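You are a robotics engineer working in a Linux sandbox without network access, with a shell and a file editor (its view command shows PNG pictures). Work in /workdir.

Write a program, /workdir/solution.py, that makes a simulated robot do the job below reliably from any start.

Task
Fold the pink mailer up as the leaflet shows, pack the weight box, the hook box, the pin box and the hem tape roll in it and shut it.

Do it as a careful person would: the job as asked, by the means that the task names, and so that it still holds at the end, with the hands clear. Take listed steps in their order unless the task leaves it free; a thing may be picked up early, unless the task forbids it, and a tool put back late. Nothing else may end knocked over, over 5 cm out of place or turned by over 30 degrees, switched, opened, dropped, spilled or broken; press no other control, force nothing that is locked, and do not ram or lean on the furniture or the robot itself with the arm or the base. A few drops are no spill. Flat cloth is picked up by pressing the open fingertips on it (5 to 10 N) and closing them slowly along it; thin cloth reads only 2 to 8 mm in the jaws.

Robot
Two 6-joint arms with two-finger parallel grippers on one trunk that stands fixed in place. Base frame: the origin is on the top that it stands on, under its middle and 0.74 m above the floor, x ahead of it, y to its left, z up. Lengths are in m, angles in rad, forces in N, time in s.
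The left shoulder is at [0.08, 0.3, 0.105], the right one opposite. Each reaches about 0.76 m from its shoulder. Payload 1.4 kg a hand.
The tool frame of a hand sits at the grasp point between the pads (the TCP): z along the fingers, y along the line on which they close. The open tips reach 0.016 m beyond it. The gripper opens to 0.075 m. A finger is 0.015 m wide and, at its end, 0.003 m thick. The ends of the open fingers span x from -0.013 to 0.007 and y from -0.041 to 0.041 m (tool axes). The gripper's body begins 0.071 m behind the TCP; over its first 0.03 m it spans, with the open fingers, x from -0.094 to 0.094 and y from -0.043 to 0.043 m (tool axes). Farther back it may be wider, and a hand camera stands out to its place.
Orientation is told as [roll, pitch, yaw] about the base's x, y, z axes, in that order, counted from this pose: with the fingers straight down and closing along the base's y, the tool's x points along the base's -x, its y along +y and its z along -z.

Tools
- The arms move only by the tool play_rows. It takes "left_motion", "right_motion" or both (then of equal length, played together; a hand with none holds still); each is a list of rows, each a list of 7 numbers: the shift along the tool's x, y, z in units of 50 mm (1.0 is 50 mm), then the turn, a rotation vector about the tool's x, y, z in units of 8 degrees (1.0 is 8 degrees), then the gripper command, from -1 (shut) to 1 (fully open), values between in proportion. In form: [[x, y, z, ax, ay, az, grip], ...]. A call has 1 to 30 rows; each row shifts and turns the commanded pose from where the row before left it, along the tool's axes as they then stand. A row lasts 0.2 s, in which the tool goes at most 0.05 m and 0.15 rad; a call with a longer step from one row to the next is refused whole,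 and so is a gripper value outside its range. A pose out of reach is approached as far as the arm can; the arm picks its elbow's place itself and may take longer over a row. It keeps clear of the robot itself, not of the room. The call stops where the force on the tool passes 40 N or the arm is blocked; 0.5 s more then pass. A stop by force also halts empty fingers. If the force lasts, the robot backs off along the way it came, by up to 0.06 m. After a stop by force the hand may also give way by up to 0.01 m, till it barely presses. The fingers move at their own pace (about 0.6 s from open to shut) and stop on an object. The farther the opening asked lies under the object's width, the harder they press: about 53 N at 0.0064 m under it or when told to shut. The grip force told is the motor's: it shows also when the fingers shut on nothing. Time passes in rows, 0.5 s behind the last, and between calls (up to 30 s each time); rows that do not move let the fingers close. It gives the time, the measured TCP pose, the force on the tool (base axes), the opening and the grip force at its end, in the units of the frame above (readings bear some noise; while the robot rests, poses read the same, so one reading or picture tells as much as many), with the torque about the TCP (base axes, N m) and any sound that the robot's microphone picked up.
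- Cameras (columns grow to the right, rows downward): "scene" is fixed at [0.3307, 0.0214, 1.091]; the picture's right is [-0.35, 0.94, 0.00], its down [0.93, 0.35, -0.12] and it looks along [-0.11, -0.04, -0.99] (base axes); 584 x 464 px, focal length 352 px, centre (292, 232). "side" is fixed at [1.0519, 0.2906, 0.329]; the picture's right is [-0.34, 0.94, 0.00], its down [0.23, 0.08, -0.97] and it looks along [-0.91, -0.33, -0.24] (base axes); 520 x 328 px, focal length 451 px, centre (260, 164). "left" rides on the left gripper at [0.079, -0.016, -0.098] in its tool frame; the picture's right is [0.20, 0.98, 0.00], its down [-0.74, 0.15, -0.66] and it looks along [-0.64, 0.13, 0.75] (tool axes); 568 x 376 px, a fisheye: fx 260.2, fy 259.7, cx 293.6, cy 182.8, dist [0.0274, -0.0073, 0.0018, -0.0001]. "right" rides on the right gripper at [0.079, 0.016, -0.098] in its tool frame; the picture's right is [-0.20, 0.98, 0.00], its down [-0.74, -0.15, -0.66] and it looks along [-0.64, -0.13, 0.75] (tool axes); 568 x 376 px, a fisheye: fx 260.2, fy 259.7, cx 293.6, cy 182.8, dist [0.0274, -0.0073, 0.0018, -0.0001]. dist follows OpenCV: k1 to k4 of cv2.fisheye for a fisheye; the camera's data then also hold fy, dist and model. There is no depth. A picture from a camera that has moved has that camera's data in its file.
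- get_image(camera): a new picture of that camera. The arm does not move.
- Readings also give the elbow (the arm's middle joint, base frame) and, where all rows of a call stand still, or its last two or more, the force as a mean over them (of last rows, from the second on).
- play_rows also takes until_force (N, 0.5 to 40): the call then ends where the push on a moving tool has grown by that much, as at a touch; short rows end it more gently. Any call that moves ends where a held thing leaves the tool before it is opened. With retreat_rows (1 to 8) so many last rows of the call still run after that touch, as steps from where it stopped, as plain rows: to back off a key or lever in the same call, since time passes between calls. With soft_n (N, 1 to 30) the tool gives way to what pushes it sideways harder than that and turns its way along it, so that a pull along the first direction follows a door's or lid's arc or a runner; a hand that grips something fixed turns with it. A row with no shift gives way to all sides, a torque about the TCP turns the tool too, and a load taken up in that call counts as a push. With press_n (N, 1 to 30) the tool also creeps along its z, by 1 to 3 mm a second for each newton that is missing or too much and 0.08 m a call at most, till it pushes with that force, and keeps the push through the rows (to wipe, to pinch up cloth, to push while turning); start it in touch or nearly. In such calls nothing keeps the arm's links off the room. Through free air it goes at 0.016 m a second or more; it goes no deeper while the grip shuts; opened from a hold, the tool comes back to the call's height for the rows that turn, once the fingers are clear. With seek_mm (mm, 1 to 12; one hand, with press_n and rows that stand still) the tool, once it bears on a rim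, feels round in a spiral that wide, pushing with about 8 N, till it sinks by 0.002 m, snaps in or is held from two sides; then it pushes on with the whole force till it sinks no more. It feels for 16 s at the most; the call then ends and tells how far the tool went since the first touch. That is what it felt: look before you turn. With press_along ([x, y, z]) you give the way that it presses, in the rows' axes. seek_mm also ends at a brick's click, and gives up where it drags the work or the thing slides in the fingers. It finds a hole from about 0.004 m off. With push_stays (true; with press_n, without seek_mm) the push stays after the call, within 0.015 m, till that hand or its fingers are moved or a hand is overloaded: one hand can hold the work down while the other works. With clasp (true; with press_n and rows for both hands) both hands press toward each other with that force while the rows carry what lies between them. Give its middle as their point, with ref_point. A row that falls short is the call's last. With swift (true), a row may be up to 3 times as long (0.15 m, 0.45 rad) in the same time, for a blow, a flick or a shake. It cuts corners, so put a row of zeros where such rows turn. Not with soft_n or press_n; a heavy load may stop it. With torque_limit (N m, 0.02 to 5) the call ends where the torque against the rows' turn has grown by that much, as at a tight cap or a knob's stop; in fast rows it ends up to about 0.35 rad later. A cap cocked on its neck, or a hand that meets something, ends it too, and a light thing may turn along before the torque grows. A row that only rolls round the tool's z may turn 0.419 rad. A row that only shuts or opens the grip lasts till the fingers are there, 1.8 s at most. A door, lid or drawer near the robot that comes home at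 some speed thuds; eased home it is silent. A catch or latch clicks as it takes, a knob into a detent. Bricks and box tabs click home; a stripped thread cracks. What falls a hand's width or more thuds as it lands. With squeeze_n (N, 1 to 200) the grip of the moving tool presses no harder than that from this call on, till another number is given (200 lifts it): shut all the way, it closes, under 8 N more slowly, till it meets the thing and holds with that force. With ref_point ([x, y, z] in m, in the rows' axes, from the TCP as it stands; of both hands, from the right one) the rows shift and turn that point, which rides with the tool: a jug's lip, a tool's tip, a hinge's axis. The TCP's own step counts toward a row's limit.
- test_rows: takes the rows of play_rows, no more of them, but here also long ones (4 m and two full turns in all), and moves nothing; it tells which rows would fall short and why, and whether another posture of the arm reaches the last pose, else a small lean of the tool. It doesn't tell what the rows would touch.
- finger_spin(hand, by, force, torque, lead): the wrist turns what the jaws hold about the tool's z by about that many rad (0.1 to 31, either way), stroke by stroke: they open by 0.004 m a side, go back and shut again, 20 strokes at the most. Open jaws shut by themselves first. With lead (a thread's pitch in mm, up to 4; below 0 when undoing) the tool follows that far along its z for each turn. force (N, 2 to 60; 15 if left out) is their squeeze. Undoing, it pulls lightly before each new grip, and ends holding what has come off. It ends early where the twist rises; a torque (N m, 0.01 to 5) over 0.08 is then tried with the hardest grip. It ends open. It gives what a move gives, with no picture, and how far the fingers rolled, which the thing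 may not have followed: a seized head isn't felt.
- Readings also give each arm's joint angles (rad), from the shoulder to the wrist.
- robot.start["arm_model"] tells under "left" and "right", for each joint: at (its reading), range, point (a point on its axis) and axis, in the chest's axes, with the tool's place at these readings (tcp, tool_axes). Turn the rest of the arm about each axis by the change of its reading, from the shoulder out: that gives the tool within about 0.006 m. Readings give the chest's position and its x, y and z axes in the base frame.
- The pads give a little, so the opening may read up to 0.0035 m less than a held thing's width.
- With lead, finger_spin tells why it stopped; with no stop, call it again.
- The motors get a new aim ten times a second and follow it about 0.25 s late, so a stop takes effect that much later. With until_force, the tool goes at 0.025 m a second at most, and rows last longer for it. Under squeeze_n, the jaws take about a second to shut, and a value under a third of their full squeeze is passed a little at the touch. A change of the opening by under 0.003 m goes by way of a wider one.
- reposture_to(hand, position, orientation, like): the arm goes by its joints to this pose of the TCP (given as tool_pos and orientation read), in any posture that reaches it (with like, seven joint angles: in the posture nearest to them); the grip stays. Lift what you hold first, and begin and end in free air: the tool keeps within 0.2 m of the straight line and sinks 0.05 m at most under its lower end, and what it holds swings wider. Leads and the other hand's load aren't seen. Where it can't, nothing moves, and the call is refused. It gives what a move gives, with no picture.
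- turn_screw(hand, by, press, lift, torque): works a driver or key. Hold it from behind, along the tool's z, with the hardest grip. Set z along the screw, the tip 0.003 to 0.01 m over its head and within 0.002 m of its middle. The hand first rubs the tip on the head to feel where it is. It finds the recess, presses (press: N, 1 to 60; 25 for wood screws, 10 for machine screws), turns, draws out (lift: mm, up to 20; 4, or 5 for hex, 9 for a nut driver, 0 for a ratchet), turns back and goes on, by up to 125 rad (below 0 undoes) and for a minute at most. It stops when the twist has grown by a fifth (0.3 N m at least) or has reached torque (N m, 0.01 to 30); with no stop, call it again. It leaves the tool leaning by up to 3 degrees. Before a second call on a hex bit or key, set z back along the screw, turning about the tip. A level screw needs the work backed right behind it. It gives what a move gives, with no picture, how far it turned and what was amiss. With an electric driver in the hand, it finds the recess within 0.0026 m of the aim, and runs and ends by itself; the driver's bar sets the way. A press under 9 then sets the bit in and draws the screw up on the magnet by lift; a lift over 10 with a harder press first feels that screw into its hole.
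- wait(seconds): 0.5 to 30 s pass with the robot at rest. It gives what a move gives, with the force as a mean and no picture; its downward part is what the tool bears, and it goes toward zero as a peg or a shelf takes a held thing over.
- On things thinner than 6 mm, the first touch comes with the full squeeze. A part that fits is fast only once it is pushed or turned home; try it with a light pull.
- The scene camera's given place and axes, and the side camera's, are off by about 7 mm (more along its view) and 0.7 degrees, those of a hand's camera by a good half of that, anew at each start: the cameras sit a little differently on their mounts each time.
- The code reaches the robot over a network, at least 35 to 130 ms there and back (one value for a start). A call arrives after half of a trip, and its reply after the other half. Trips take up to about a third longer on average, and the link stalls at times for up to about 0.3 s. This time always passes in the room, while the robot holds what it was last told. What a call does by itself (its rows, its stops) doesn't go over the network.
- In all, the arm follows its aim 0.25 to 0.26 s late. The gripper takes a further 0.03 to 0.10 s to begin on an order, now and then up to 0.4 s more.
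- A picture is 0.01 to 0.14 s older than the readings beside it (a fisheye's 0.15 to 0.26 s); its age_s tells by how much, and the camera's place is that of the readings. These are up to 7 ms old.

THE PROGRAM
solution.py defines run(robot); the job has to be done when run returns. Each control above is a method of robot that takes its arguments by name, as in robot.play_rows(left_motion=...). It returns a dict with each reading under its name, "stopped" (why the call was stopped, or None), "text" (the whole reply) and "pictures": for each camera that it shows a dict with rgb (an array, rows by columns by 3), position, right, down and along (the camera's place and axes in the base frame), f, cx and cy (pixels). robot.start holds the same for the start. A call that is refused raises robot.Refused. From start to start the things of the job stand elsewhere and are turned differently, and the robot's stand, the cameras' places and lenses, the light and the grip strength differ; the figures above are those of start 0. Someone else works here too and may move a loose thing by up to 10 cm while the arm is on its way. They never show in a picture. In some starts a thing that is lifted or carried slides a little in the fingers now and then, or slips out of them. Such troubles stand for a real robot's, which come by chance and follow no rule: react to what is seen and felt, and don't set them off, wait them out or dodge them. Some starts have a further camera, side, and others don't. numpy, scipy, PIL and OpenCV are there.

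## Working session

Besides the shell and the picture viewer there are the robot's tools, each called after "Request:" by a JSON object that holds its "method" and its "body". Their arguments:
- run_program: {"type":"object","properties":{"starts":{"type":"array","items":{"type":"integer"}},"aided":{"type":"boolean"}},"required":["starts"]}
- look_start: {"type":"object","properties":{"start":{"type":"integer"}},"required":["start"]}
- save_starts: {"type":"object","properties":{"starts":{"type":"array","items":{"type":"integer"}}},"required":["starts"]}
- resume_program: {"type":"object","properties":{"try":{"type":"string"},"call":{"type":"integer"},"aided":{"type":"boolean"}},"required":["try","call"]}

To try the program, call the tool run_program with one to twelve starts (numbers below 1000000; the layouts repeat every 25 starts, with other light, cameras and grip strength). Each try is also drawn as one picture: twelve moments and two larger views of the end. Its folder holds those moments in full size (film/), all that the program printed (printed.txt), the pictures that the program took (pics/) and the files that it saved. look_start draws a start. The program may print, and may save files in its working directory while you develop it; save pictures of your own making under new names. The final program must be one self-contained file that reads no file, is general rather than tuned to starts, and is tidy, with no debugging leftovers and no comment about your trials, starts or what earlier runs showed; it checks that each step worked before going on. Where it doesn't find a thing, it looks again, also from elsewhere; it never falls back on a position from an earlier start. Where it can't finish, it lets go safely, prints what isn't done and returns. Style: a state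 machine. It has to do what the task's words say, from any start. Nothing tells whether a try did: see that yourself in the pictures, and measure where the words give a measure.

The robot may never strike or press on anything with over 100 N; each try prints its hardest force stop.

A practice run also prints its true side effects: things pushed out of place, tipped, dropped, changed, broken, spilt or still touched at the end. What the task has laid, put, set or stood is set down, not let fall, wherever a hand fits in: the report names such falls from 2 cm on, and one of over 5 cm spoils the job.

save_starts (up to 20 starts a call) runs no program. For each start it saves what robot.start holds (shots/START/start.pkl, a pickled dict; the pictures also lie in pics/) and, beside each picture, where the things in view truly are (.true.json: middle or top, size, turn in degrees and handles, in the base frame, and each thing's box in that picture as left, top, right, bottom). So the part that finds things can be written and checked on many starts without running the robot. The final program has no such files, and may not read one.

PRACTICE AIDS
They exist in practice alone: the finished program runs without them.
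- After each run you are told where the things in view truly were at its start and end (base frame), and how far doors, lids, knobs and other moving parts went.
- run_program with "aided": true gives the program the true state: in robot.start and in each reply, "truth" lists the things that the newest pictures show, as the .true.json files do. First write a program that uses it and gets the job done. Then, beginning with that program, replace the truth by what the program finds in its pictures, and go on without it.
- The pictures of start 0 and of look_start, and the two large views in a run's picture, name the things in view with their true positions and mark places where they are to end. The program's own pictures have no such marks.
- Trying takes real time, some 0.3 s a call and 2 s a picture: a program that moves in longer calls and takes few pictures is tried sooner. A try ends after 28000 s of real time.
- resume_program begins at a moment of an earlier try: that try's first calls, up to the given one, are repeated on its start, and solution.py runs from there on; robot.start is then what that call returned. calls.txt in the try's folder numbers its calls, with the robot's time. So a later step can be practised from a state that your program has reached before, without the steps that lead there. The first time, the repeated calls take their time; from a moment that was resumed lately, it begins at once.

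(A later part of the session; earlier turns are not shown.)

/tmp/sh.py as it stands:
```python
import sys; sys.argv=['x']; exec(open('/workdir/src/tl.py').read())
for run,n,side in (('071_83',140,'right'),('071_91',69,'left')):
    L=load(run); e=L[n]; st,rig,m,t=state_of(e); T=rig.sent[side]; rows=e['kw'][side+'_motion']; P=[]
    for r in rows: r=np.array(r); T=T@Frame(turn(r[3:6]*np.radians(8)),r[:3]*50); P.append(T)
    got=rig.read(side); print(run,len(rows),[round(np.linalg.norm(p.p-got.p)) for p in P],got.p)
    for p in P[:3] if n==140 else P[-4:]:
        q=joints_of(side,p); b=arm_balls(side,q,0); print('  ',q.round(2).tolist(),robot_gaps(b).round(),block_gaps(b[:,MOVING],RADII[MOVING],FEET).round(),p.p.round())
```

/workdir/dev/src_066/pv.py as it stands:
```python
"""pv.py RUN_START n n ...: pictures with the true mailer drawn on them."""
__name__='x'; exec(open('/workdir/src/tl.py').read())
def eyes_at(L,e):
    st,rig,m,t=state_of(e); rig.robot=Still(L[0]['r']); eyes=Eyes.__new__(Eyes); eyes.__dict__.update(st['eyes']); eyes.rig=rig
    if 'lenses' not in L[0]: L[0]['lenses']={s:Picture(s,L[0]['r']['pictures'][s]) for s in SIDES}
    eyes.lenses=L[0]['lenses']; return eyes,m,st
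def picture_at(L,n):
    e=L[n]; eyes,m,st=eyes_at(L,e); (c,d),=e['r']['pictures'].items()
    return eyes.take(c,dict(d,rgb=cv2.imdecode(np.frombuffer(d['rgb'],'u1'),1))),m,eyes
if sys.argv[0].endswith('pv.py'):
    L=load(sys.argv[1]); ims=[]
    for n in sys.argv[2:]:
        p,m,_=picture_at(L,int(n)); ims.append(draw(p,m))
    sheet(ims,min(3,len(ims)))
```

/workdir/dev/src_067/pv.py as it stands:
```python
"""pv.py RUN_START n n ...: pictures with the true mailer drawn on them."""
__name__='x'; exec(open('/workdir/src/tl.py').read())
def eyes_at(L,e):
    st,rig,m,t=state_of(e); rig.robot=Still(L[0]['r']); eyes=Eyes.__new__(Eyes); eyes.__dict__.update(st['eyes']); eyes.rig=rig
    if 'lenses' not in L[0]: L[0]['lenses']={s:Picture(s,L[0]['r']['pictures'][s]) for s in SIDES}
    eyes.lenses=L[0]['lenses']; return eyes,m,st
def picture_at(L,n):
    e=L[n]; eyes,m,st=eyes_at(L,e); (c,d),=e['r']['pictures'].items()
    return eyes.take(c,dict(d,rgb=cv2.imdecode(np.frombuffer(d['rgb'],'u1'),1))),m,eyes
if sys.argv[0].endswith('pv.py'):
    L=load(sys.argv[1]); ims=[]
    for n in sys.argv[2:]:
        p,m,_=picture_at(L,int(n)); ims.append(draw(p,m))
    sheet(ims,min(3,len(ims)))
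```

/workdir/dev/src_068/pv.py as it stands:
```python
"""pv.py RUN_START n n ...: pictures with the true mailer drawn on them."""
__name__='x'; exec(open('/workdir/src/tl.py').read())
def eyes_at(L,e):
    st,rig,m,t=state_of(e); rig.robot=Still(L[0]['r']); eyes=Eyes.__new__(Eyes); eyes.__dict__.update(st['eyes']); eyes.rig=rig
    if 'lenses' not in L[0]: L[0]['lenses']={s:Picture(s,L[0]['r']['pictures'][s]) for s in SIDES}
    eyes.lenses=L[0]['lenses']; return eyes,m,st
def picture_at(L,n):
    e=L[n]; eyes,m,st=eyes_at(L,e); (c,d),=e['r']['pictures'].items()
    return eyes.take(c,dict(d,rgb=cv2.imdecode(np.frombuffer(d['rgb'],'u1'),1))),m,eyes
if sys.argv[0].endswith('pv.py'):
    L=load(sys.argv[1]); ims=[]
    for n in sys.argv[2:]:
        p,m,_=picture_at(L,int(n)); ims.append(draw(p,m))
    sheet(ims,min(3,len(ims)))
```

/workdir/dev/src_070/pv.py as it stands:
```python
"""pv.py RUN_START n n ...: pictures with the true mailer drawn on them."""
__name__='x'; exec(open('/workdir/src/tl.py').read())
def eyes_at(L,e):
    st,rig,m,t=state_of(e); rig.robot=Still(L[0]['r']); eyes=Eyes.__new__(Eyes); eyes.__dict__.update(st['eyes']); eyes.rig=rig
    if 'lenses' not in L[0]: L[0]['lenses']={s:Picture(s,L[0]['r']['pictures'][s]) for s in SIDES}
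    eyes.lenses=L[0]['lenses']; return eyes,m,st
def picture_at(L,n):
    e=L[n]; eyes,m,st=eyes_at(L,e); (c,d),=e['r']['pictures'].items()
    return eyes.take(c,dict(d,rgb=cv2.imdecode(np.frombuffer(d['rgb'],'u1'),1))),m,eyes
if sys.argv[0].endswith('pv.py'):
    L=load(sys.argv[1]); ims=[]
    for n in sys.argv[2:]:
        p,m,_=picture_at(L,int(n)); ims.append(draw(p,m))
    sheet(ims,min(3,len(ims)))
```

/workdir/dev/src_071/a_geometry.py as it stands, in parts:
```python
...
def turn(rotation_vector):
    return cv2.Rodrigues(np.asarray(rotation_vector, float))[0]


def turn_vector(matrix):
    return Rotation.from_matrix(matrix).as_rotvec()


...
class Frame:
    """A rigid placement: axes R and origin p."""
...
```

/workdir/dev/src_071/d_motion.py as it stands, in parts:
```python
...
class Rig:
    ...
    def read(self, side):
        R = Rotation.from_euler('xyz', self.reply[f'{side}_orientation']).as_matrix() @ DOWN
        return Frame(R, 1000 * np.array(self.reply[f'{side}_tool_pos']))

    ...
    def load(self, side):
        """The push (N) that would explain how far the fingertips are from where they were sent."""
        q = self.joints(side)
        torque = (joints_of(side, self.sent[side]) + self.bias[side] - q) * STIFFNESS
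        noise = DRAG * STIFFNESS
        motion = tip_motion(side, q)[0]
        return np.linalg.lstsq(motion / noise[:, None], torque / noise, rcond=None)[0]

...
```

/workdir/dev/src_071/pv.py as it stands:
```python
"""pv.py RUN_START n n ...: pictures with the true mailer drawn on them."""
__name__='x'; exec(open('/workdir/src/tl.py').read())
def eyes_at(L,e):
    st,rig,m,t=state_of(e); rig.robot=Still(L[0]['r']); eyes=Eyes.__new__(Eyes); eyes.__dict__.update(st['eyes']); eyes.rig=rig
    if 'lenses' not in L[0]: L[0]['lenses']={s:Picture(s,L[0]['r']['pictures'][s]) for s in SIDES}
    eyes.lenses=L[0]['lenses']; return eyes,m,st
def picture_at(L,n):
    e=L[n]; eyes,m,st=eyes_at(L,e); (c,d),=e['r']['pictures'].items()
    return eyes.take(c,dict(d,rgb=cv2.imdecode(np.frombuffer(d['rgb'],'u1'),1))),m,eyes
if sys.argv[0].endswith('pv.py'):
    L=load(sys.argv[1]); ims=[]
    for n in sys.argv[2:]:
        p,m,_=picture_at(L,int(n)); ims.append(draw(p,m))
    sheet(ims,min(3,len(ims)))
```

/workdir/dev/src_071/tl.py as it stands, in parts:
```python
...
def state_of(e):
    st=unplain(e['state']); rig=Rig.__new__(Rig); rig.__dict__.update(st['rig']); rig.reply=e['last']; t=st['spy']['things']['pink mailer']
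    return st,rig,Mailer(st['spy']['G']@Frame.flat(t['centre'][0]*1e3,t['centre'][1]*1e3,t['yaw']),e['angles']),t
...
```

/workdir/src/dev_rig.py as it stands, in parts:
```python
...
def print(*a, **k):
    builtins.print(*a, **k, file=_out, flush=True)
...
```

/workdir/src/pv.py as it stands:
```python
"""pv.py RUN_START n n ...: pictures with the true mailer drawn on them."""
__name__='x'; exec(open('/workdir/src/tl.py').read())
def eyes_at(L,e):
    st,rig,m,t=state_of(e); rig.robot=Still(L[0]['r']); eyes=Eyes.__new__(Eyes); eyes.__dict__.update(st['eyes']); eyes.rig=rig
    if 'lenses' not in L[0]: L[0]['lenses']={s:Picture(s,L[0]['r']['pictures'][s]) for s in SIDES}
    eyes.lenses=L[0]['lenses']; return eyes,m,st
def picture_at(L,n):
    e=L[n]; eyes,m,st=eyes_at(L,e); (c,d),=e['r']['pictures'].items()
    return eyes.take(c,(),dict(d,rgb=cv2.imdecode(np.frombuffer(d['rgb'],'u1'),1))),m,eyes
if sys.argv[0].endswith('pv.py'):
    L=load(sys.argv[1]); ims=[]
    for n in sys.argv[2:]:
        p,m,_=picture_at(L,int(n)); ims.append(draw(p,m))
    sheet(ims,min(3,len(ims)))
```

```bash
cd /workdir/src; cat d_sight.py d_things.py
```

```text
# ---------------------------------------------------------------- seeing the mailer

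FIELD = np.radians(60)
UNLIKELY = 1200.0
POST = np.array([(0, 0, 12, 47), (0, 0, 45, 36)] + [(0, 0, z, 25) for z in range(70, 700, 22)], float)
FOOT_BALLS = np.array([(base[0] + x, base[1] + y, 0, 24) for base in BASE.values()
                       for x in (-20, 20) for y in range(-80, 81, 20)], float)
FINGER_ENDS = np.array([(4.5, -39.8, 15), (4.5, 39.8, 15)])
# A hand camera's offsets: the shift and turn of its mount, the joints' bias and the shift of the arm's foot.
CALIBRATION_DOUBT = {'scene': np.r_[5, 5, 9, np.radians([0.42] * 3)],
                     **dict.fromkeys(SIDES, np.r_[[3.0] * 3, np.radians([0.3] * 3 + [2.0] * 6), [2.5] * 3])}


class Picture:
    """A picture, its lens and the camera's place."""

    def __init__(self, camera, data):
        self.camera, self.rgb = camera, np.asarray(data['rgb'], np.float32)
        axes = Rotation.from_matrix(np.column_stack([data['right'], data['down'], data['along']])).as_matrix()
        self.place = self.reported = Frame(axes, 1000 * np.array(data['position']))
        self.focal, self.centre = vec(data['f'], data.get('fy', data['f'])), vec(data['cx'], data['cy'])
        self.fisheye = np.r_[data['dist'][::-1], 1] if data.get('model') == 'fisheye' else None
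        self.shape = self.rgb.shape[:2]
        red, green, blue = cv2.split(cv2.GaussianBlur(self.rgb, (0, 0), 0.6))
        clipped = (red > 248) & (green < 222) & (blue > 0.86 * green)
        self.glaring = camera != 'scene'
        self.tint = (np.where(clipped, np.maximum(red, 1.4 * green), red) + blue - 2 * green) / (0.25 * green + 25)
        self.tint += np.clip((blue - 0.9 * green) / 10, 0, 1) * np.clip((green - 205) / 20, 0, 1) * (red > 246) * self.glaring
        self.pink = np.clip((self.tint - 0.15) / 0.45, 0, 1) * (red < 3.2 * green + 25)
        self.hidden = (red < 60) & (np.abs(self.tint) < 0.3)
        self.wobble = np.r_[[0.4] * 3, np.radians([0.03] * 3)] if camera == 'scene' else np.r_[[3.2] * 3, np.radians([0.6] * 3)]

    def project(self, points, place=None):
        local = (place or self.place).local(points)
        if self.fisheye is None:
            return local[..., :2] / local[..., 2:] * self.focal + self.centre
        off = np.hypot(local[..., 0], local[..., 1]) + 1e-9
        angle = np.minimum(np.arctan2(off, local[..., 2]), 2.2)
        return local[..., :2] * (angle * np.polyval(self.fisheye, angle ** 2) / off)[..., None] * self.focal + self.centre

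    def hide(self, balls):
        """Mark where balls (centre and radius) of the robot may hide something, and what lies outside the lens's field."""
        mask = np.zeros(self.shape, np.uint8)
        if self.fisheye is not None:
            cv2.circle(mask, tuple(int(v) for v in self.centre), int(FIELD * self.focal[0]) + 100, 1, 200)
        local = self.place.local(balls[:, :3])
        away = np.linalg.norm(local, axis=1)
        seen = (away > balls[:, 3] + 25) & (local[:, 2] > 0.1 * away)
        spread = np.tan(np.arcsin(balls[seen, 3] / away[seen])) * (1 if self.fisheye is not None else (away / local[:, 2])[seen])
        for (u, v), radius in zip(self.project(balls[seen, :3]), spread * self.focal[0]):
            cv2.circle(mask, (round(u), round(v)), round(radius) + 2, 1, -1)
        self.covered = mask > 0
        self.hidden = (cv2.dilate(self.hidden.astype(np.uint8), np.ones((3, 3))) | mask) > 0
        self.evidence = np.where(self.hidden & (self.pink < 0.8), 0, 2 * self.pink - 1).astype(np.float32)

    def sample(self, image, pixels, outside=0):
        pixels = np.float32(pixels).reshape(len(pixels), -1, 2)
        return cv2.remap(image, pixels, None, cv2.INTER_LINEAR, borderMode=cv2.BORDER_CONSTANT, borderValue=outside)

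    def from_above(self, frame, half_size, step):
        """Pixels of a grid on a level plane, x along the columns and y along the rows."""
        x, y = np.meshgrid(*(np.arange(-half, half + step / 2, step) for half in half_size))
        return np.float32(self.project(frame(np.dstack([x, y, 0 * x]))))

    def grain(self, point):
        """The size (mm) of a pixel at a point."""
        return np.linalg.norm(point - self.place.p) / self.focal[0]


def edge_marks(spacing):
    """Points along the panels' edges on the flat blank, the edges' directions there, and the panels' numbers."""
    marks = [(a + (b - a) * share, unit(b - a), number) for number, panel in enumerate(PANELS.values())
             for a, b in zip(panel.outline, np.roll(panel.outline, -1, 0))
             for count in [int(np.linalg.norm(b - a) / spacing) + 1] for share in (np.arange(count) + 0.5) / count]
    return [np.array(column) for column in zip(*marks)]


def carried_by(crease, name):
    return name is not None and (name == crease or carried_by(crease, PANELS[name].parent))


MARKS, MARK_WAYS, MARK_PANELS = edge_marks(7)
CARRIED = np.array([[carried_by(crease, name) for crease in CREASES] for name in PANELS])
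RIMS = np.vstack([panel.rim for panel in PANELS.values()])
RIM_PANELS = np.concatenate([[number] * len(panel.rim) for number, panel in enumerate(PANELS.values())])
RIM_ENDS = np.flatnonzero(np.diff(RIM_PANELS)) + 1


def stacked_frames(mailer):
    frames = mailer.panel_frames().values()
    return np.array([frame.R for frame in frames]), np.array([frame.p for frame in frames])


def card_rims(mailer, depth=0.0):
    R, p = stacked_frames(mailer)
    return np.einsum('nij,nj->ni', R[RIM_PANELS], RIMS + EZ * depth) + p[RIM_PANELS]


def silhouette(picture, rims, place=None):
    mask = np.zeros(picture.shape, np.uint8)
    for points in rims:
        for outline in np.split(np.int32(np.round(picture.project(points, place) * 16)), RIM_ENDS):
            cv2.fillPoly(mask, [outline], 1, cv2.LINE_4, 4)
    return mask


def overlap(picture, rims, place=None):
    """How much more pink than other things (square mm) there is where the mailer would be."""
    mask = silhouette(picture, [rims], place)
    return cv2.mean(picture.evidence, mask)[0] * cv2.countNonZero(mask) * picture.grain(rims[0]) ** 2


def agreement(picture, mailer):
    """The share of the mailer's unhidden outline that is filled with pink, from -1 to 1."""
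    evidence = picture.evidence[silhouette(picture, [card_rims(mailer)]) > 0]
    return evidence.sum() / (np.abs(evidence).sum() + 1e-9)


def climb(score, start, doubt, rounds=(1, 0.7, 0.35)):
    """Values near the start for which the score is high, found one at a time."""
    def gain(values):
        return score(values) - 60 * (((values - start) / np.maximum(doubt, 1e-9)) ** 2).sum()

    best, most = start, gain(start)
    for scale in rounds:
        for k in np.flatnonzero(doubt):
            trials = [best + np.eye(len(best))[k] * doubt[k] * scale * share for share in (-2, -1.2, -0.5, 0.5, 1.2, 2)]
            most, best = max([(most, best)] + [(gain(trial), trial) for trial in trials], key=lambda pair: pair[0])
    return best


def outline_errors(picture, mailer, reach):
    """How far (pixels) the pink region's edge lies from the mailer's outline, with the weight of each finding,
    and how the outline moves with the mailer's values and with the camera's place."""
    R, p = stacked_frames(mailer)
    points = np.einsum('nij,nj->ni', R[MARK_PANELS], MARKS) + p[MARK_PANELS]
    pixels = picture.project(points)
    slopes = np.stack([picture.project(points + axis * 0.1) - pixels for axis in np.eye(3)], 2) * 10
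    along = np.einsum('nij,njk,nk->ni', slopes, R[MARK_PANELS], MARK_WAYS)
    length = np.linalg.norm(along, axis=1) + 1e-9
    across = along[:, ::-1] * [1, -1] / length[:, None]
    mark, across = np.tile(np.arange(len(MARKS)), 2), np.vstack([across, -across])
    slope = np.einsum('ni,nij->nj', across, slopes[mark])
    pixels = pixels[mark] + across * np.abs((slope * R[MARK_PANELS[mark], :, 2]).sum(1, keepdims=True)) * CARD / 2
    mask = np.float32(silhouette(picture, [card_rims(mailer, depth) for depth in (-CARD / 2, CARD / 2)]))
    free = picture.sample(mask, pixels[:, None] + across[:, None] * vec(2.2, 4.5)[:, None], 1).max(1) < 0.3
    mark, across, slope, pixels = mark[free], across[free], slope[free], pixels[free]
    if not len(mark):
        return np.zeros(0), np.zeros(0), np.zeros((0, 3 + len(CREASES))), np.zeros((0, 6))

    steps = np.arange(-reach - 3, reach + 3.1, 0.5)
    line = pixels[:, None] + across[:, None] * steps[:, None]
    pink, hidden = picture.sample(picture.pink, line), picture.sample(np.float32(picture.hidden), line, 1)
    drop = (pink[:, 3:-9] - pink[:, 9:-3]) * (np.maximum(hidden[:, 9:-3], hidden[:, 12:]) < 0.3)
    best = (drop * np.exp(-(steps[6:-6] / reach) ** 2 / 2)).argmax(1)
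    rows = np.arange(len(best))[:, None]
    tint = picture.sample(picture.tint, line)[rows, best[:, None] + np.arange(13)]
    fall = np.maximum(tint[:, :-2] - tint[:, 2:], 0) ** 2 + 1e-9
    errors = steps[best + 6] + fall @ np.arange(-2.5, 2.6, 0.5) / fall.sum(1)
    weights = (drop[rows[:, 0], best] > 0.5) * np.minimum(1, length[mark] * 7 / 8)

    points = points[mark]
    axes = np.einsum('nij,nj->ni', R[1:], [PANELS[name].axis for name in CREASES])
    hinges = np.einsum('nij,nj->ni', R[1:], [PANELS[name].hinge for name in CREASES]) + p[1:]
    folding = (np.cross(points[:, None] - hinges, slope[:, None]) * axes).sum(2) * CARRIED[MARK_PANELS[mark]]
    turning = np.cross(points - mailer.frame.p, slope)[:, 2:]
    return (errors, weights, np.hstack([slope[:, :2], np.radians(np.hstack([turning, folding]))]),
            -np.hstack([slope, np.cross(points - picture.place.p, slope)]))


def nudged(place, nudge):
    """A place shifted, and turned about itself, in the base's axes."""
    return Frame(turn(nudge[3:]) @ place.R, place.p + nudge[:3])


class Eyes:
    """The cameras, with what is known of the errors in their mounts and in the arms' joints."""

    def __init__(self, rig):
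        self.rig = rig
        self.offsets = {camera: np.zeros(len(doubt)) for camera, doubt in CALIBRATION_DOUBT.items()}
        self.fingers = {}
        self.lenses = {side: Picture(side, rig.robot.start['pictures'][side]) for side in SIDES}
        self.mounts = {side: rig.read(side).inverse() @ self.lenses[side].reported for side in SIDES}

    def place(self, picture, offsets):
        if picture.camera == 'scene':
            return nudged(picture.reported, offsets)
        mount = self.mounts[picture.camera]
        joints = joints_of(picture.camera, picture.reported @ mount.inverse())
        return Frame(p=offsets[12:]) @ tool_frame(picture.camera, joints + offsets[6:12]) @ nudged(mount, offsets[:6])

    def find_fingers(self, pictures):
        """Where the open fingers' ends are in a hand's pictures: what stays dark in all of them."""
        side, found = pictures[0].camera, []
        bright = np.max([picture.rgb.sum(2) for picture in pictures], 0)
        for end in pictures[0].project(FINGER_ENDS, self.mounts[side]):
            grid = np.mgrid[-35:35:0.5, -30:50:0.5].transpose(1, 2, 0) + end
            values = pictures[0].sample(bright, grid)
            finger, behind = np.percentile(values[:, -8:], 8), np.percentile(values, 55)
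            patches = cv2.connectedComponents(np.uint8(values < 0.6 * finger + 0.4 * behind))[1]
            dark = grid[patches == 1 + np.bincount(patches[:, -8:].ravel())[1:].argmax()]
            found.append(dark[dark[:, 1] < dark[:, 1].min() + 1.6].mean(0))
        self.fingers[side] = np.array(found)

    def finger_errors(self, side):
        """How far (pixels) the fingers' ends are from where they should show, and how they move with the offsets."""
        offsets = self.offsets[side]
        here, *there = (self.lenses[side].project(FINGER_ENDS, nudged(self.mounts[side], (offsets + step)[:6])).ravel()
                        for step in np.eye(len(offsets) + 1, len(offsets), -1) * 1e-4)
        return self.fingers[side].ravel() - here, (np.array(there) - here).T * 1e4

    def take(self, camera, clutter=(), data=None):
        """A new picture; `clutter` is balls round things that may hide the card."""
        picture = Picture(camera, data or self.rig.call('get_image', camera=camera)['pictures'][camera])
        picture.place = self.place(picture, self.offsets[camera])
        arms = [np.c_[arm_balls(side, self.rig.joints(side), self.rig.gap(side))[0], RADII + (1 if side == camera else 6)]
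                for side in SIDES]
        if camera != 'scene':
            own = SIDES.index(camera)
            tool = picture.place @ nudged(self.mounts[camera], self.offsets[camera][:6]).inverse()
            arms[own] = np.c_[tool(hand_balls(camera, self.rig.gap(camera))[0]),
                              RADII[:HAND_COUNT] + 1][:-len(CAMERA)]
        picture.hide(np.vstack([*arms, POST, FOOT_BALLS, *clutter]))
        return picture

    def calibration_slopes(self, picture):
        """How the camera's place changes with each of its offsets."""
        offsets = self.offsets[picture.camera]
        here = self.place(picture, offsets)
        there = [self.place(picture, offsets + step) for step in np.eye(len(offsets)) * 1e-4]
        return np.array([np.r_[place.p - here.p, turn_vector(place.R @ here.R.T)] for place in there]).T * 1e4

    def settle(self, pictures, mailer, expected, doubt, calibrating=False, reaches=(9, 7, 5, 4, 3, 3, 3)):
        """Fit the mailer's outline to the pictures' edges, and with `calibrating` the cameras' and joints' offsets too.

        Each picture's place may wobble a little. Returns the mailer and how uncertain each of its values remains.
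        """
        cameras = list(self.offsets) if calibrating else []
        doubts = [doubt] + [CALIBRATION_DOUBT[camera] for camera in cameras] + [picture.wobble for picture in pictures]
        spans = np.split(np.arange(sum(map(len, doubts))), np.cumsum([len(part) for part in doubts])[:-1])
        prior = np.diag(1 / np.maximum(np.concatenate(doubts), 1e-4) ** 2)
        for reach in reaches:
            centres = [self.place(picture, self.offsets[picture.camera]) for picture in pictures]
            wobbles = [np.r_[picture.place.p - centre.p, turn_vector(picture.place.R @ centre.R.T)]
                       for picture, centre in zip(pictures, centres)]
            now = np.concatenate([mailer.values - expected.values] + [self.offsets[camera] for camera in cameras] + wobbles)
            now[2] = wrap(now[2])
            findings = []
            for picture, span in zip(pictures, spans[1 + len(cameras):]):
                errors, weights, by_mailer, by_camera = outline_errors(picture, mailer, reach)
                slopes = np.zeros((len(errors), len(now)))
                slopes[:, spans[0]], slopes[:, span] = by_mailer, by_camera
                if calibrating:
                    slopes[:, spans[1 + cameras.index(picture.camera)]] = by_camera @ self.calibration_slopes(picture)
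                findings.append((errors, weights, slopes))
            for side in self.fingers if calibrating else ():
                errors, slopes = self.finger_errors(side)
                findings.append((errors / 5, np.full(4, 100.0), slopes / 5 @ np.eye(len(now))[spans[1 + cameras.index(side)]]))
            errors, weights, slopes = (np.concatenate(column) for column in zip(*findings))
            step = np.zeros(len(now))
            for _ in range(4):
                trusted = slopes.T * weights / (1 + ((errors - slopes @ step) / (reach / 3)) ** 2) / 1.5 ** 2
                information = trusted @ slopes + prior
                step = np.linalg.solve(information, trusted @ errors - prior @ now)
            mailer = Mailer.of(mailer.values + step[spans[0]])
            for camera, span in zip(cameras, spans[1:]):
                self.offsets[camera] = self.offsets[camera] + step[span]
            for picture, wobble, span in zip(pictures, wobbles, spans[1 + len(cameras):]):
                picture.place = nudged(self.place(picture, self.offsets[picture.camera]), wobble + step[span])
        self.note = [(round(float(w.sum())), round(float(np.median(np.abs(e[w > 0]))), 2) if w.any() else None) for e, w, _ in findings]  #DEV
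        return mailer, np.sqrt(np.diag(np.linalg.inv(information)))[spans[0]]

    def search(self, picture, mailer, yaws, reach):
        """The place, within reach of the mailer's own, at which it fits the scene picture best, folded as it is."""
        def halved(image):
            return cv2.resize(np.float32(image), None, fx=0.5, fy=0.5, interpolation=cv2.INTER_AREA)

        padded, best = cv2.copyMakeBorder(halved(picture.evidence), *[60] * 4, cv2.BORDER_CONSTANT), (-np.inf,)
        middle = mailer.frame.p
        for yaw in yaws:
            mask = silhouette(picture, [card_rims(mailer.moved(Frame.flat(*middle[:2], yaw)))])
            left, top, width, height = cv2.boundingRect(mask)
            scores = cv2.matchTemplate(padded, halved(mask[top:top + height, left:left + width]), cv2.TM_CCORR)
            near = cv2.circle(np.zeros(scores.shape, np.uint8), (left // 2 + 60, top // 2 + 60),
                              round(reach / picture.grain(middle) / 2), 1, -1)
            _, score, _, corner = cv2.minMaxLoc(scores, near)
            best = max(best, (score, yaw, *(picture.project(middle) + 2 * (vec(*corner) - 60) - (left, top))))
        ray = picture.place.R @ np.r_[(best[2:] - picture.centre) / picture.focal, 1]
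        return mailer.moved(Frame.flat(*(picture.place.p - ray * picture.place.p[2] / ray[2])[:2], best[1]))

    def fit(self, pictures, guesses, doubt):
        """The mailer as the pictures show it, near the best of some guesses; the first guess is the likeliest."""
        def score(values):
            rims = card_rims(Mailer.of(values))
            return sum(overlap(picture, rims) for picture in pictures)

        coarse = np.where(doubt > np.r_[3, 3, 1.5, [5] * len(CREASES)], doubt, 0)
        found = [climb(score, guess.values, coarse) for guess in guesses]
        best = np.argmax([score(values) - UNLIKELY * bool(rank) for rank, values in enumerate(found)])
        mailer = Mailer.of(found[best])
        rims = card_rims(mailer)
        for picture in pictures:
            if picture.camera != 'scene':
                centre = self.place(picture, self.offsets[picture.camera])
                shift = climb(lambda shift: overlap(picture, rims, Frame(p=shift) @ centre), np.zeros(3), picture.wobble[:3])
                picture.place = Frame(p=shift) @ centre
        return self.settle(pictures, mailer, guesses[best], doubt)[0]

    def track(self, pictures, guesses, doubt):
        """Like `fit`, but the mailer is looked for farther afield if it is not where it should be."""
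        scene, mailer = pictures[0], self.fit(pictures, guesses, doubt)
        self.more = round(agreement(scene, mailer), 2)  #DEV
        if agreement(scene, mailer) < 0.88:
            yaws = guesses[0].frame.yaw + np.arange(-60, 61, 8)
            elsewhere = [self.search(scene, guess, yaws, 190) for guess in guesses]
            other = self.fit(pictures, elsewhere, np.r_[12, 12, 5, np.where(doubt[3:] > 5, 20, doubt[3:])])
            gain = overlap(scene, card_rims(other)) - overlap(scene, card_rims(mailer))
            return other if gain > UNLIKELY else self.fit(pictures, guesses, doubt)
        return mailer

    def moved(self, earlier, later, mailer):
        """Whether the mailer lies elsewhere in the later of two scene pictures."""
        before, after = (self.fit([scene], [mailer], np.r_[20, 20, 6, [0] * len(CREASES)]) for scene in (earlier, later))
        return agreement(later, after) < 0.8 or np.abs(card_rims(after) - card_rims(before)).max() > 6

    def stray(self, picture):
        """How far a fitted picture shows its hand's fingertips to be from where the joints put them."""
        centre = self.place(picture, self.offsets[picture.camera])
        tip = (centre @ self.mounts[picture.camera].inverse())(TIP)
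        return picture.place(centre.local(tip)) - tip

    def inform_arm(self, side, stray=0.0):
        self.rig.correct(side, self.offsets[side][6:12], self.offsets[side][12:] + stray)

    def calibrate(self, pictures, blank):
        """Find the errors of cameras and joints from pictures of the flat blank."""
        rims = card_rims(blank)
        for side in SIDES:
            self.find_fingers([picture for picture in pictures if picture.camera == side])
        for picture in pictures:
            if picture.camera != 'scene':
                def turned(degrees):
                    return picture.place @ Frame(turn(np.radians(degrees)))
                picture.place = turned(climb(lambda degrees: overlap(picture, rims, turned(degrees)), np.zeros(3), np.full(3, 4.0),
                                             (1, 0.6, 0.4, 0.2)))
        doubt = np.r_[20, 20, 2, [0] * len(CREASES)]
        wobbles = [picture.wobble * (1 if picture.camera == 'scene' else 0.35) for picture in pictures]
        for picture in pictures:
            picture.wobble = np.r_[[15.0] * 3, np.radians([5.0] * 3)]
            self.settle([picture], blank, blank, 0 * doubt, reaches=(14, 10, 7, 5, 4))
        for picture, wobble in zip(pictures, wobbles):
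            picture.wobble = wobble
        blank, _ = self.settle(pictures, blank, blank, doubt, True, (6, 6, 5, 4, 3, 3))
        for side in SIDES:
            self.inform_arm(side)
        return blank

    def showing(self, side, pose, points):
        """The share of some points that a hand's camera would have in clear view from a pose."""
        lens = self.lenses[side]
        u, v = (lens.project(points, pose @ self.mounts[side]) - lens.centre).T
        return np.mean((v > 15 - lens.centre[1]) & (v < 15 + 0.5 * np.abs(u)) & (np.hypot(u, v) < 0.95 * FIELD * lens.focal[0]))


# ---------------------------------------------------------------- seeing the table and the things on it

TRAY_SIZE, TRAY_FLOOR, TRAY_RIM = (205, 160), 5.0, 9.0
MAT_MARGIN = 13.0


def ramp(values, low, high):
    return np.clip((values - low) / (high - low), 0, 1)


def colour_share(picture, colour):
    """How much each pixel looks like a colour, from 0 to 1."""
    bright = picture.rgb.max(2) + 8
    red, green, blue = cv2.split(picture.rgb / bright[..., None])
    tests = {'green': lambda: ramp(green - np.maximum(red, blue), 0, 0.08),
             'wood': lambda: ramp(green - blue, 0.08, 0.16) * ramp(red - green, 0.04, 0.12),
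             'blue': lambda: ramp(blue - np.maximum(red, 0.8 * green), 0.08, 0.22),
             'yellow': lambda: ramp(green - blue, 0.3, 0.45) * ramp(red - green, -0.1, -0.03),
             'red': lambda: ramp(red - green, 0.33, 0.48) * ramp(green - blue, 0.25, 0.15),
             'white': lambda: ramp(blue, 0.57, 0.69) * ramp(np.minimum(red, green), 0.76, 0.82) * ramp(bright, 80, 130)}
    return np.float32(tests[colour]())


def plan_view(pictures, colours, frame, half_size, step):
    """The colours on a level plane, as the pictures show it between them."""
    total, count = 0, 1e-6
    for picture in pictures:
        pixels = picture.from_above(frame, half_size, step)
        seen = picture.sample(np.float32(~picture.covered), pixels)[..., None]
        total = total + seen * np.dstack([picture.sample(colour_share(picture, colour), pixels) for colour in colours])
        count = count + seen
    return np.float32(total / count)


def locate(pictures, colours, pattern, centre, reach, rounded=False):
    """How well a pattern fits at best within reach of a point, and its placement there.

    The pattern gives, for points (x, y) and the line of sight's slant, a list of regions with the weight of each colour.
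    """
    half = max(pattern.size) * 0.6 + 22
    frame, yaws = Frame(p=centre), np.arange(0, 360, 10)
    for step in (max(pattern.size) / 36, max(pattern.size) / 100):
        count = int(half / step)
        plan = plan_view(pictures, colours, frame, [(count + int(reach / step)) * step] * 2, step)
        y, x = np.mgrid[-count:count + 1, -count:count + 1] * step
        best, sight = (-np.inf,), frame.p - pictures[0].place.p
        for yaw in yaws[:1] if rounded else yaws:
            regions = pattern(x * cosd(yaw) + y * sind(yaw), y * cosd(yaw) - x * sind(yaw), sight @ about(EZ, yaw) / -sight[2])
            stamp = sum(region[..., None] / region.sum() * vec(*weights) for region, weights in regions)
            _, score, _, corner = cv2.minMaxLoc(cv2.matchTemplate(plan, np.float32(stamp), cv2.TM_CCORR))
            best = max(best, (score, yaw, *corner))
        frame = Frame(p=frame(np.r_[(vec(*best[2:]) - int(reach / step)) * step, 0]))
        reach, yaws = 7 * step, best[1] + np.add.outer((0, 180), np.arange(-8, 8.1, 1)).ravel()
    return best[0], Frame(about(EZ, best[1]), frame.p)


class Pattern:
    """What a thing of a size looks like from above."""

    def __init__(self, kind, size):
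        self.kind, self.size, self.height = kind, size[:2], size[2] if kind in ('label', 'underside') else 0

    def __call__(self, x, y, slant):
        length, width = self.size
        beyond = np.min([np.maximum(np.abs(x + depth * slant[0]) - length / 2, np.abs(y + depth * slant[1]) - width / 2)
                         for depth in np.linspace(0, self.height, 5)], 0)
        inside, around = beyond < 0, (beyond > 1) & (beyond < 9)
        if self.kind == 'tray':
            return [(inside & (beyond > -12), (0.3, -0.3)), (inside, (0.2, -0.5)), (around, (-0.3, 0.5))]
        if self.kind == 'ring':
            radius = np.hypot(x, y) / length
            return [((radius > 0.27) & (radius < 0.49), (1,)), (radius < 0.22, (-0.6,)), ((radius > 0.52) & (radius < 0.68), (-0.6,))]
        if self.kind == 'underside':
            return [(inside, (0.8, -0.5)), (around, (-0.8, 0))]
        label = (np.abs(x) < 0.43 * length) & (y > -0.41 * width) & (y < 0.19 * width)
        return [(label, (-0.4, 0.6)), (inside & ~label, (0.7, -0.3)), (around, (-0.2, -0.1))]


def find_tray(pictures):
    score, frame = locate(pictures, ('wood', 'green'), Pattern('tray', TRAY_SIZE), vec(250, 0, TRAY_RIM), 650)
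    if score < 0.45:
        raise Trouble('the tray is not to be seen')
    return Frame.flat(*frame.p[:2], frame.yaw)


def find_edge(pictures, blank):
    """The table's edge in front of the blank, as a frame whose y axis points onto the table."""
    frame, step = blank @ Frame(p=(0, -260, 0)), 2.0
    green = plan_view(pictures, ['green'], frame, (260, 120), step)[::-1, :, 0]
    rows = np.cumsum(green - 0.5, 0).argmax(0)
    points = np.column_stack([np.arange(len(rows)) * step - 260, 120 - (rows + 0.5) * step])[rows > 0]
    offsets = points[:, 1] - np.arange(-0.2, 0.2, 0.01)[:, None] * points[:, 0]
    lines = (np.abs(offsets[:, ::8, None] - offsets[:, None]) < 3).reshape(-1, len(points))
    if len(points) < 80 or lines.sum(1).max() < 80:
        raise Trouble('the table\'s edge is not to be seen')
    slope, offset = np.polyfit(*points[lines[lines.sum(1).argmax()]].T, 1)
    return frame @ Frame.flat(0, offset - MAT_MARGIN, np.degrees(np.arctan(slope)))


class Notion:
    """A thing to pack: its size and colour, its place in the box and whether the fingers close along its length."""

    def __init__(self, size, colour, place, lengthwise):
        self.size, self.colour, self.place, self.lengthwise = vec(*size), colour, Frame(p=(*place, CARD)), lengthwise
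        self.width = size[0] if lengthwise else size[1]
        self.wide, self.shut = min(FULL_GAP, self.width + 24), self.width - 10
        self.round = size[0] == size[1]

    def find(self, pictures, near, reach):
        """Its placement, with the origin under its middle, if it shows within reach of a point on what it stands on."""
        top = near + EZ * self.size[2]
        colours = ['white'] if self.round else [self.colour, 'white']
        for kind in ['ring'] if self.round else ['label', 'underside']:
            score, frame = locate(pictures, colours, Pattern(kind, self.size), top, reach, self.round)
            self.score = score  #DEV
            if score > (0.62 if kind == 'underside' else 0.48):
                return Frame(p=-EZ * self.size[2]) @ frame
        return None

    def block(self, frame):
        return frame, self.size * [-0.5, -0.5, 0], self.size * [0.5, 0.5, 1]

    def outline(self):
        """Points round its underside, in its own frame."""
        return np.array([(x, y, 0) for x in (-0.5, 0, 0.5) for y in (-0.5, 0, 0.5)]) * self.size

    def grips(self):
        """Hand poses in the thing's own frame."""
        cameras = (90, -90) if self.lengthwise else (0, 180)
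        return [at_tip(lean(camera, tilt, camera), vec(0, 0, self.size[2] - 11))
                for camera in cameras for tilt in (-36, -24, -12, 0, 12)]


NOTIONS = {
    'weight box': Notion((72, 46, 18), 'blue', (-41, 2), False),
    'hook box': Notion((68, 46, 20), 'yellow', (41, 2), False),
    'pin box': Notion((60, 40, 18), 'red', (-32, -27), True),
    'hem tape roll': Notion((48, 48, 20), 'white', (36, -26), True),
}
```

```bash
cd /workdir/src; sed -i "1s#.*#import sys; sys.argv=['x']; exec(open('/workdir/src/pv.py').read())#" /tmp/sh.py; OMP_NUM_THREADS=1 python3 /tmp/sh.py 2>&1 | tail -20; grep -h 'out of reach\|short by' ../runs/07[01]_*/out.txt | cut -c1-330 | head
```

```text
071_83 30 [29, 6, 13, 17, 22, 28, 34, 40, 46, 53, 59, 64, 70, 77, 83, 90, 97, 105, 112, 120, 128, 136, 145, 154, 163, 172, 182, 191, 201, 211] [ 188.7 -371.3   90.1]
   [-0.9, 0.29, 2.15, 1.46, -0.33, 0.19] [40.] [55.] [ 178. -349.   73.]
   [-0.93, 0.25, 2.02, 1.54, -0.31, 0.17] [49.] [56.] [ 188. -375.   95.]
   [-0.93, 0.24, 1.99, 1.54, -0.3, 0.16] [51.] [56.] [ 191. -382.   97.]
071_91 11 [25, 20, 16, 13, 9, 6, 2, 3, 19, 36, 53] [203.4 122.6  20. ]
   [-1.06, -0.54, 2.75, 0.51, 0.01, 1.8] [72.] [33.] [205. 124.  18.]
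   [-1.06, -0.53, 2.77, 0.54, 0.02, 1.79] [65.] [24.] [197. 135.   7.]
   [-1.06, -0.53, 2.78, 0.58, 0.03, 1.79] [58.] [13.] [188. 146.  -3.]
   [-1.06, -0.52, 2.8, 0.62, 0.05, 1.78] [51.] [1.] [179. 158. -12.]
   ! 354 None ['left hand out of reach, approached as far as the arm can: row 21 (row 21: the arm would meet the other arm; short by 0.006 m and 0.0 rad)', 'the right upper arm leant on something, up to 8 N: ']
  the arm was held up: left hand out of reach, approached as far as the arm can
   ! 355 None ['left hand out of reach, approached as far as the arm can: row 1 (row 1: the arm would meet the other arm; short by 0.003 m and 0.017 rad)', 'the right upper arm leant on something, up to 8 N: ']
   ! 356 None ['left hand out of reach, approached as far as the arm can: row 1 (row 1: the arm would meet the other arm; short by 0.004 m and 0.017 rad)', 'the right upper arm leant on something, up to 7 N: ']
  the hook box is out of reach
   ! 333 None ['left hand out of reach, approached as far as the arm can: row 13 (row 13: the arm would meet the other arm; short by 0.004 m and 0.017 rad)']
  the arm was held up: left hand out of reach, approached as far as the arm can
   ! 334 None ['left hand out of reach, approached as far as the arm can: row 1 (row 1: the arm would meet the other arm; short by 0.006 m and 0.017 rad)']
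   ! 335 None ['left hand out of reach, approached as far as the arm can: row 1 (row 1: the arm would meet the other arm; short by 0.005 m and 0.017 rad)']
   ! 336 None ['left hand out of reach, approached as far as the arm can: row 1 (row 1: the arm would meet the other arm; short by 0.005 m and 0.017 rad)']
```

```bash
cd /workdir/src; cat > /tmp/sh.py <<'E'
import sys; sys.argv=['x']; exec(open('/workdir/src/pv.py').read())
for run,n,side in (('071_83',140,'right'),('071_91',69,'left')):
    L=load(run); print([ (k,v) for k,v in L[n]['r'].items() if 'reach' in k])
    for k in range(n-22,n+40):
        e=L[k]
        if e['name']!='play_rows' or side+'_motion' not in e['kw']: continue
        st,rig,m,t=state_of(e); T=rig.sent[side]
        for r in e['kw'][side+'_motion']: r=np.array(r); T=T@Frame(turn(r[3:6]*np.radians(8)),r[:3]*50)
        got=rig.read(side); print(k,len(e['kw'][side+'_motion']),(got.p-T.p).round(1),np.degrees(turn_vector(got.R@T.R.T)).round(1),np.linalg.norm(rig.told[side].push).round())
E
OMP_NUM_THREADS=1 python3 /tmp/sh.py 2>&1 | tail -60
```

```text
[('right hand out of reach, approached as far as the arm can', 'row 2 (row 2: joint 4 at its end (1 is at the shoulder); short by 0.005 m and 0.017 rad)')]
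119 7 [ 0.6 -5.4 -5.1] [-0.7  0.5  0.4] 0.0
123 10 [ 0.2 -0.  -4.7] [-0.4  0.9 -0. ] 0.0
128 30 [ 1.  -1.6  1.2] [-1.1 -0.6  1. ] 0.0
129 3 [ 0.7 -1.2  1.2] [-1.2 -0.6  1. ] 0.0
132 30 [ 8.5 -6.  -1.3] [-1.2 -3.  -1.3] 0.0
133 22 [ 9.4  2.4 16.1] [ 8.  -3.7  0.1] 0.0
135 20 [1.  0.3 0.4] [ 0.5  0.7 -0.1] 17.0
140 30 [-140.   -63.4 -145. ] [  17.6  102.3 -115.5] 0.0
143 4 [ 2.5 -0.6 -3.5] [ 0.4 -0.2 -0.2] 0.0
144 5 [ 2.9  3.  -7.5] [ 1.4  0.9 -0.2] 0.0
149 30 [ 2.8 -2.4 -4.5] [ 0.   0.6 -0.5] 0.0
166 30 [ 0.5 -0.  -2.8] [0.7 0.6 0.4] 0.0
167 1 [-0.1  0.7 -1.9] [0.8 0.7 0.4] 0.0
170 22 [ 4.1  2.9 -4.4] [ 1.  -1.6 -0.2] 0.0
172 7 [ 1.9  1.7 -5.1] [-0.1  0.6 -0.1] 2.0
176 30 [ 0.4  1.6 -8.5] [ 0.3  1.6 -0.5] 0.0
[('left hand out of reach, approached as far as the arm can', "row 11 (row 11: the arm would meet the robot's body; short by 0.003 m and 0.017 rad)")]
48 10 [ 0.1 -5.3 13.6] [-1.5  0.3  0.1] 0.0
49 8 [-28.    8.7   7.1] [1.4 6.7 0.3] 7.0
52 8 [-19.    3.2   5.8] [ 0.3  4.4 -0.1] 9.0
55 8 [-14.8  -0.5   5.8] [-0.5  3.1 -0.3] 9.0
58 6 [-14.9  -1.3   6.8] [-0.7  2.8 -0.2] 9.0
61 2 [15.7 -8.7  8.9] [-1.9 -4.2 -0.1] 9.0
62 3 [-1.9  1.3 -5.6] [0.9 0.5 0.1] 3.0
66 13 [ 0.8 -0.5  1.2] [0.  0.7 0.5] 0.0
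69 11 [ 24.4 -35.   31.7] [-7.8 -6.4 -0.2] 0.0
70 6 [  6.  -11.9  10.8] [-3.  -1.4 -0.4] 10.0
71 4 [ 0.9 -0.8 -2.6] [-0.   0.3 -0.2] 0.0
75 15 [-0.1 -0.4 -0.1] [ 0.2 -0.8 -0.4] 0.0
80 15 [ 1.7 -3.   2.9] [-0.6 -0.   0.1] 0.0
83 11 [ 25.4 -35.7  32.3] [-8.3 -6.6 -0.1] 0.0
91 7 [ 0.9 -1.2 -2. ] [-0.1 -0.1 -0.2] 10.0
96 16 [ 3.4 -2.1  8.9] [-1.3 -0.8 -0.3] 0.0
99 10 [ 3.6 -2.8  8.3] [-1.3 -0.8 -0. ] 0.0
100 2 [-1.3 -2.1  3.7] [-0.3 -0.4 -0.1] 0.0
105 26 [ 1.  -2.1  7. ] [-1.3 -0.2 -0.4] 0.0
```

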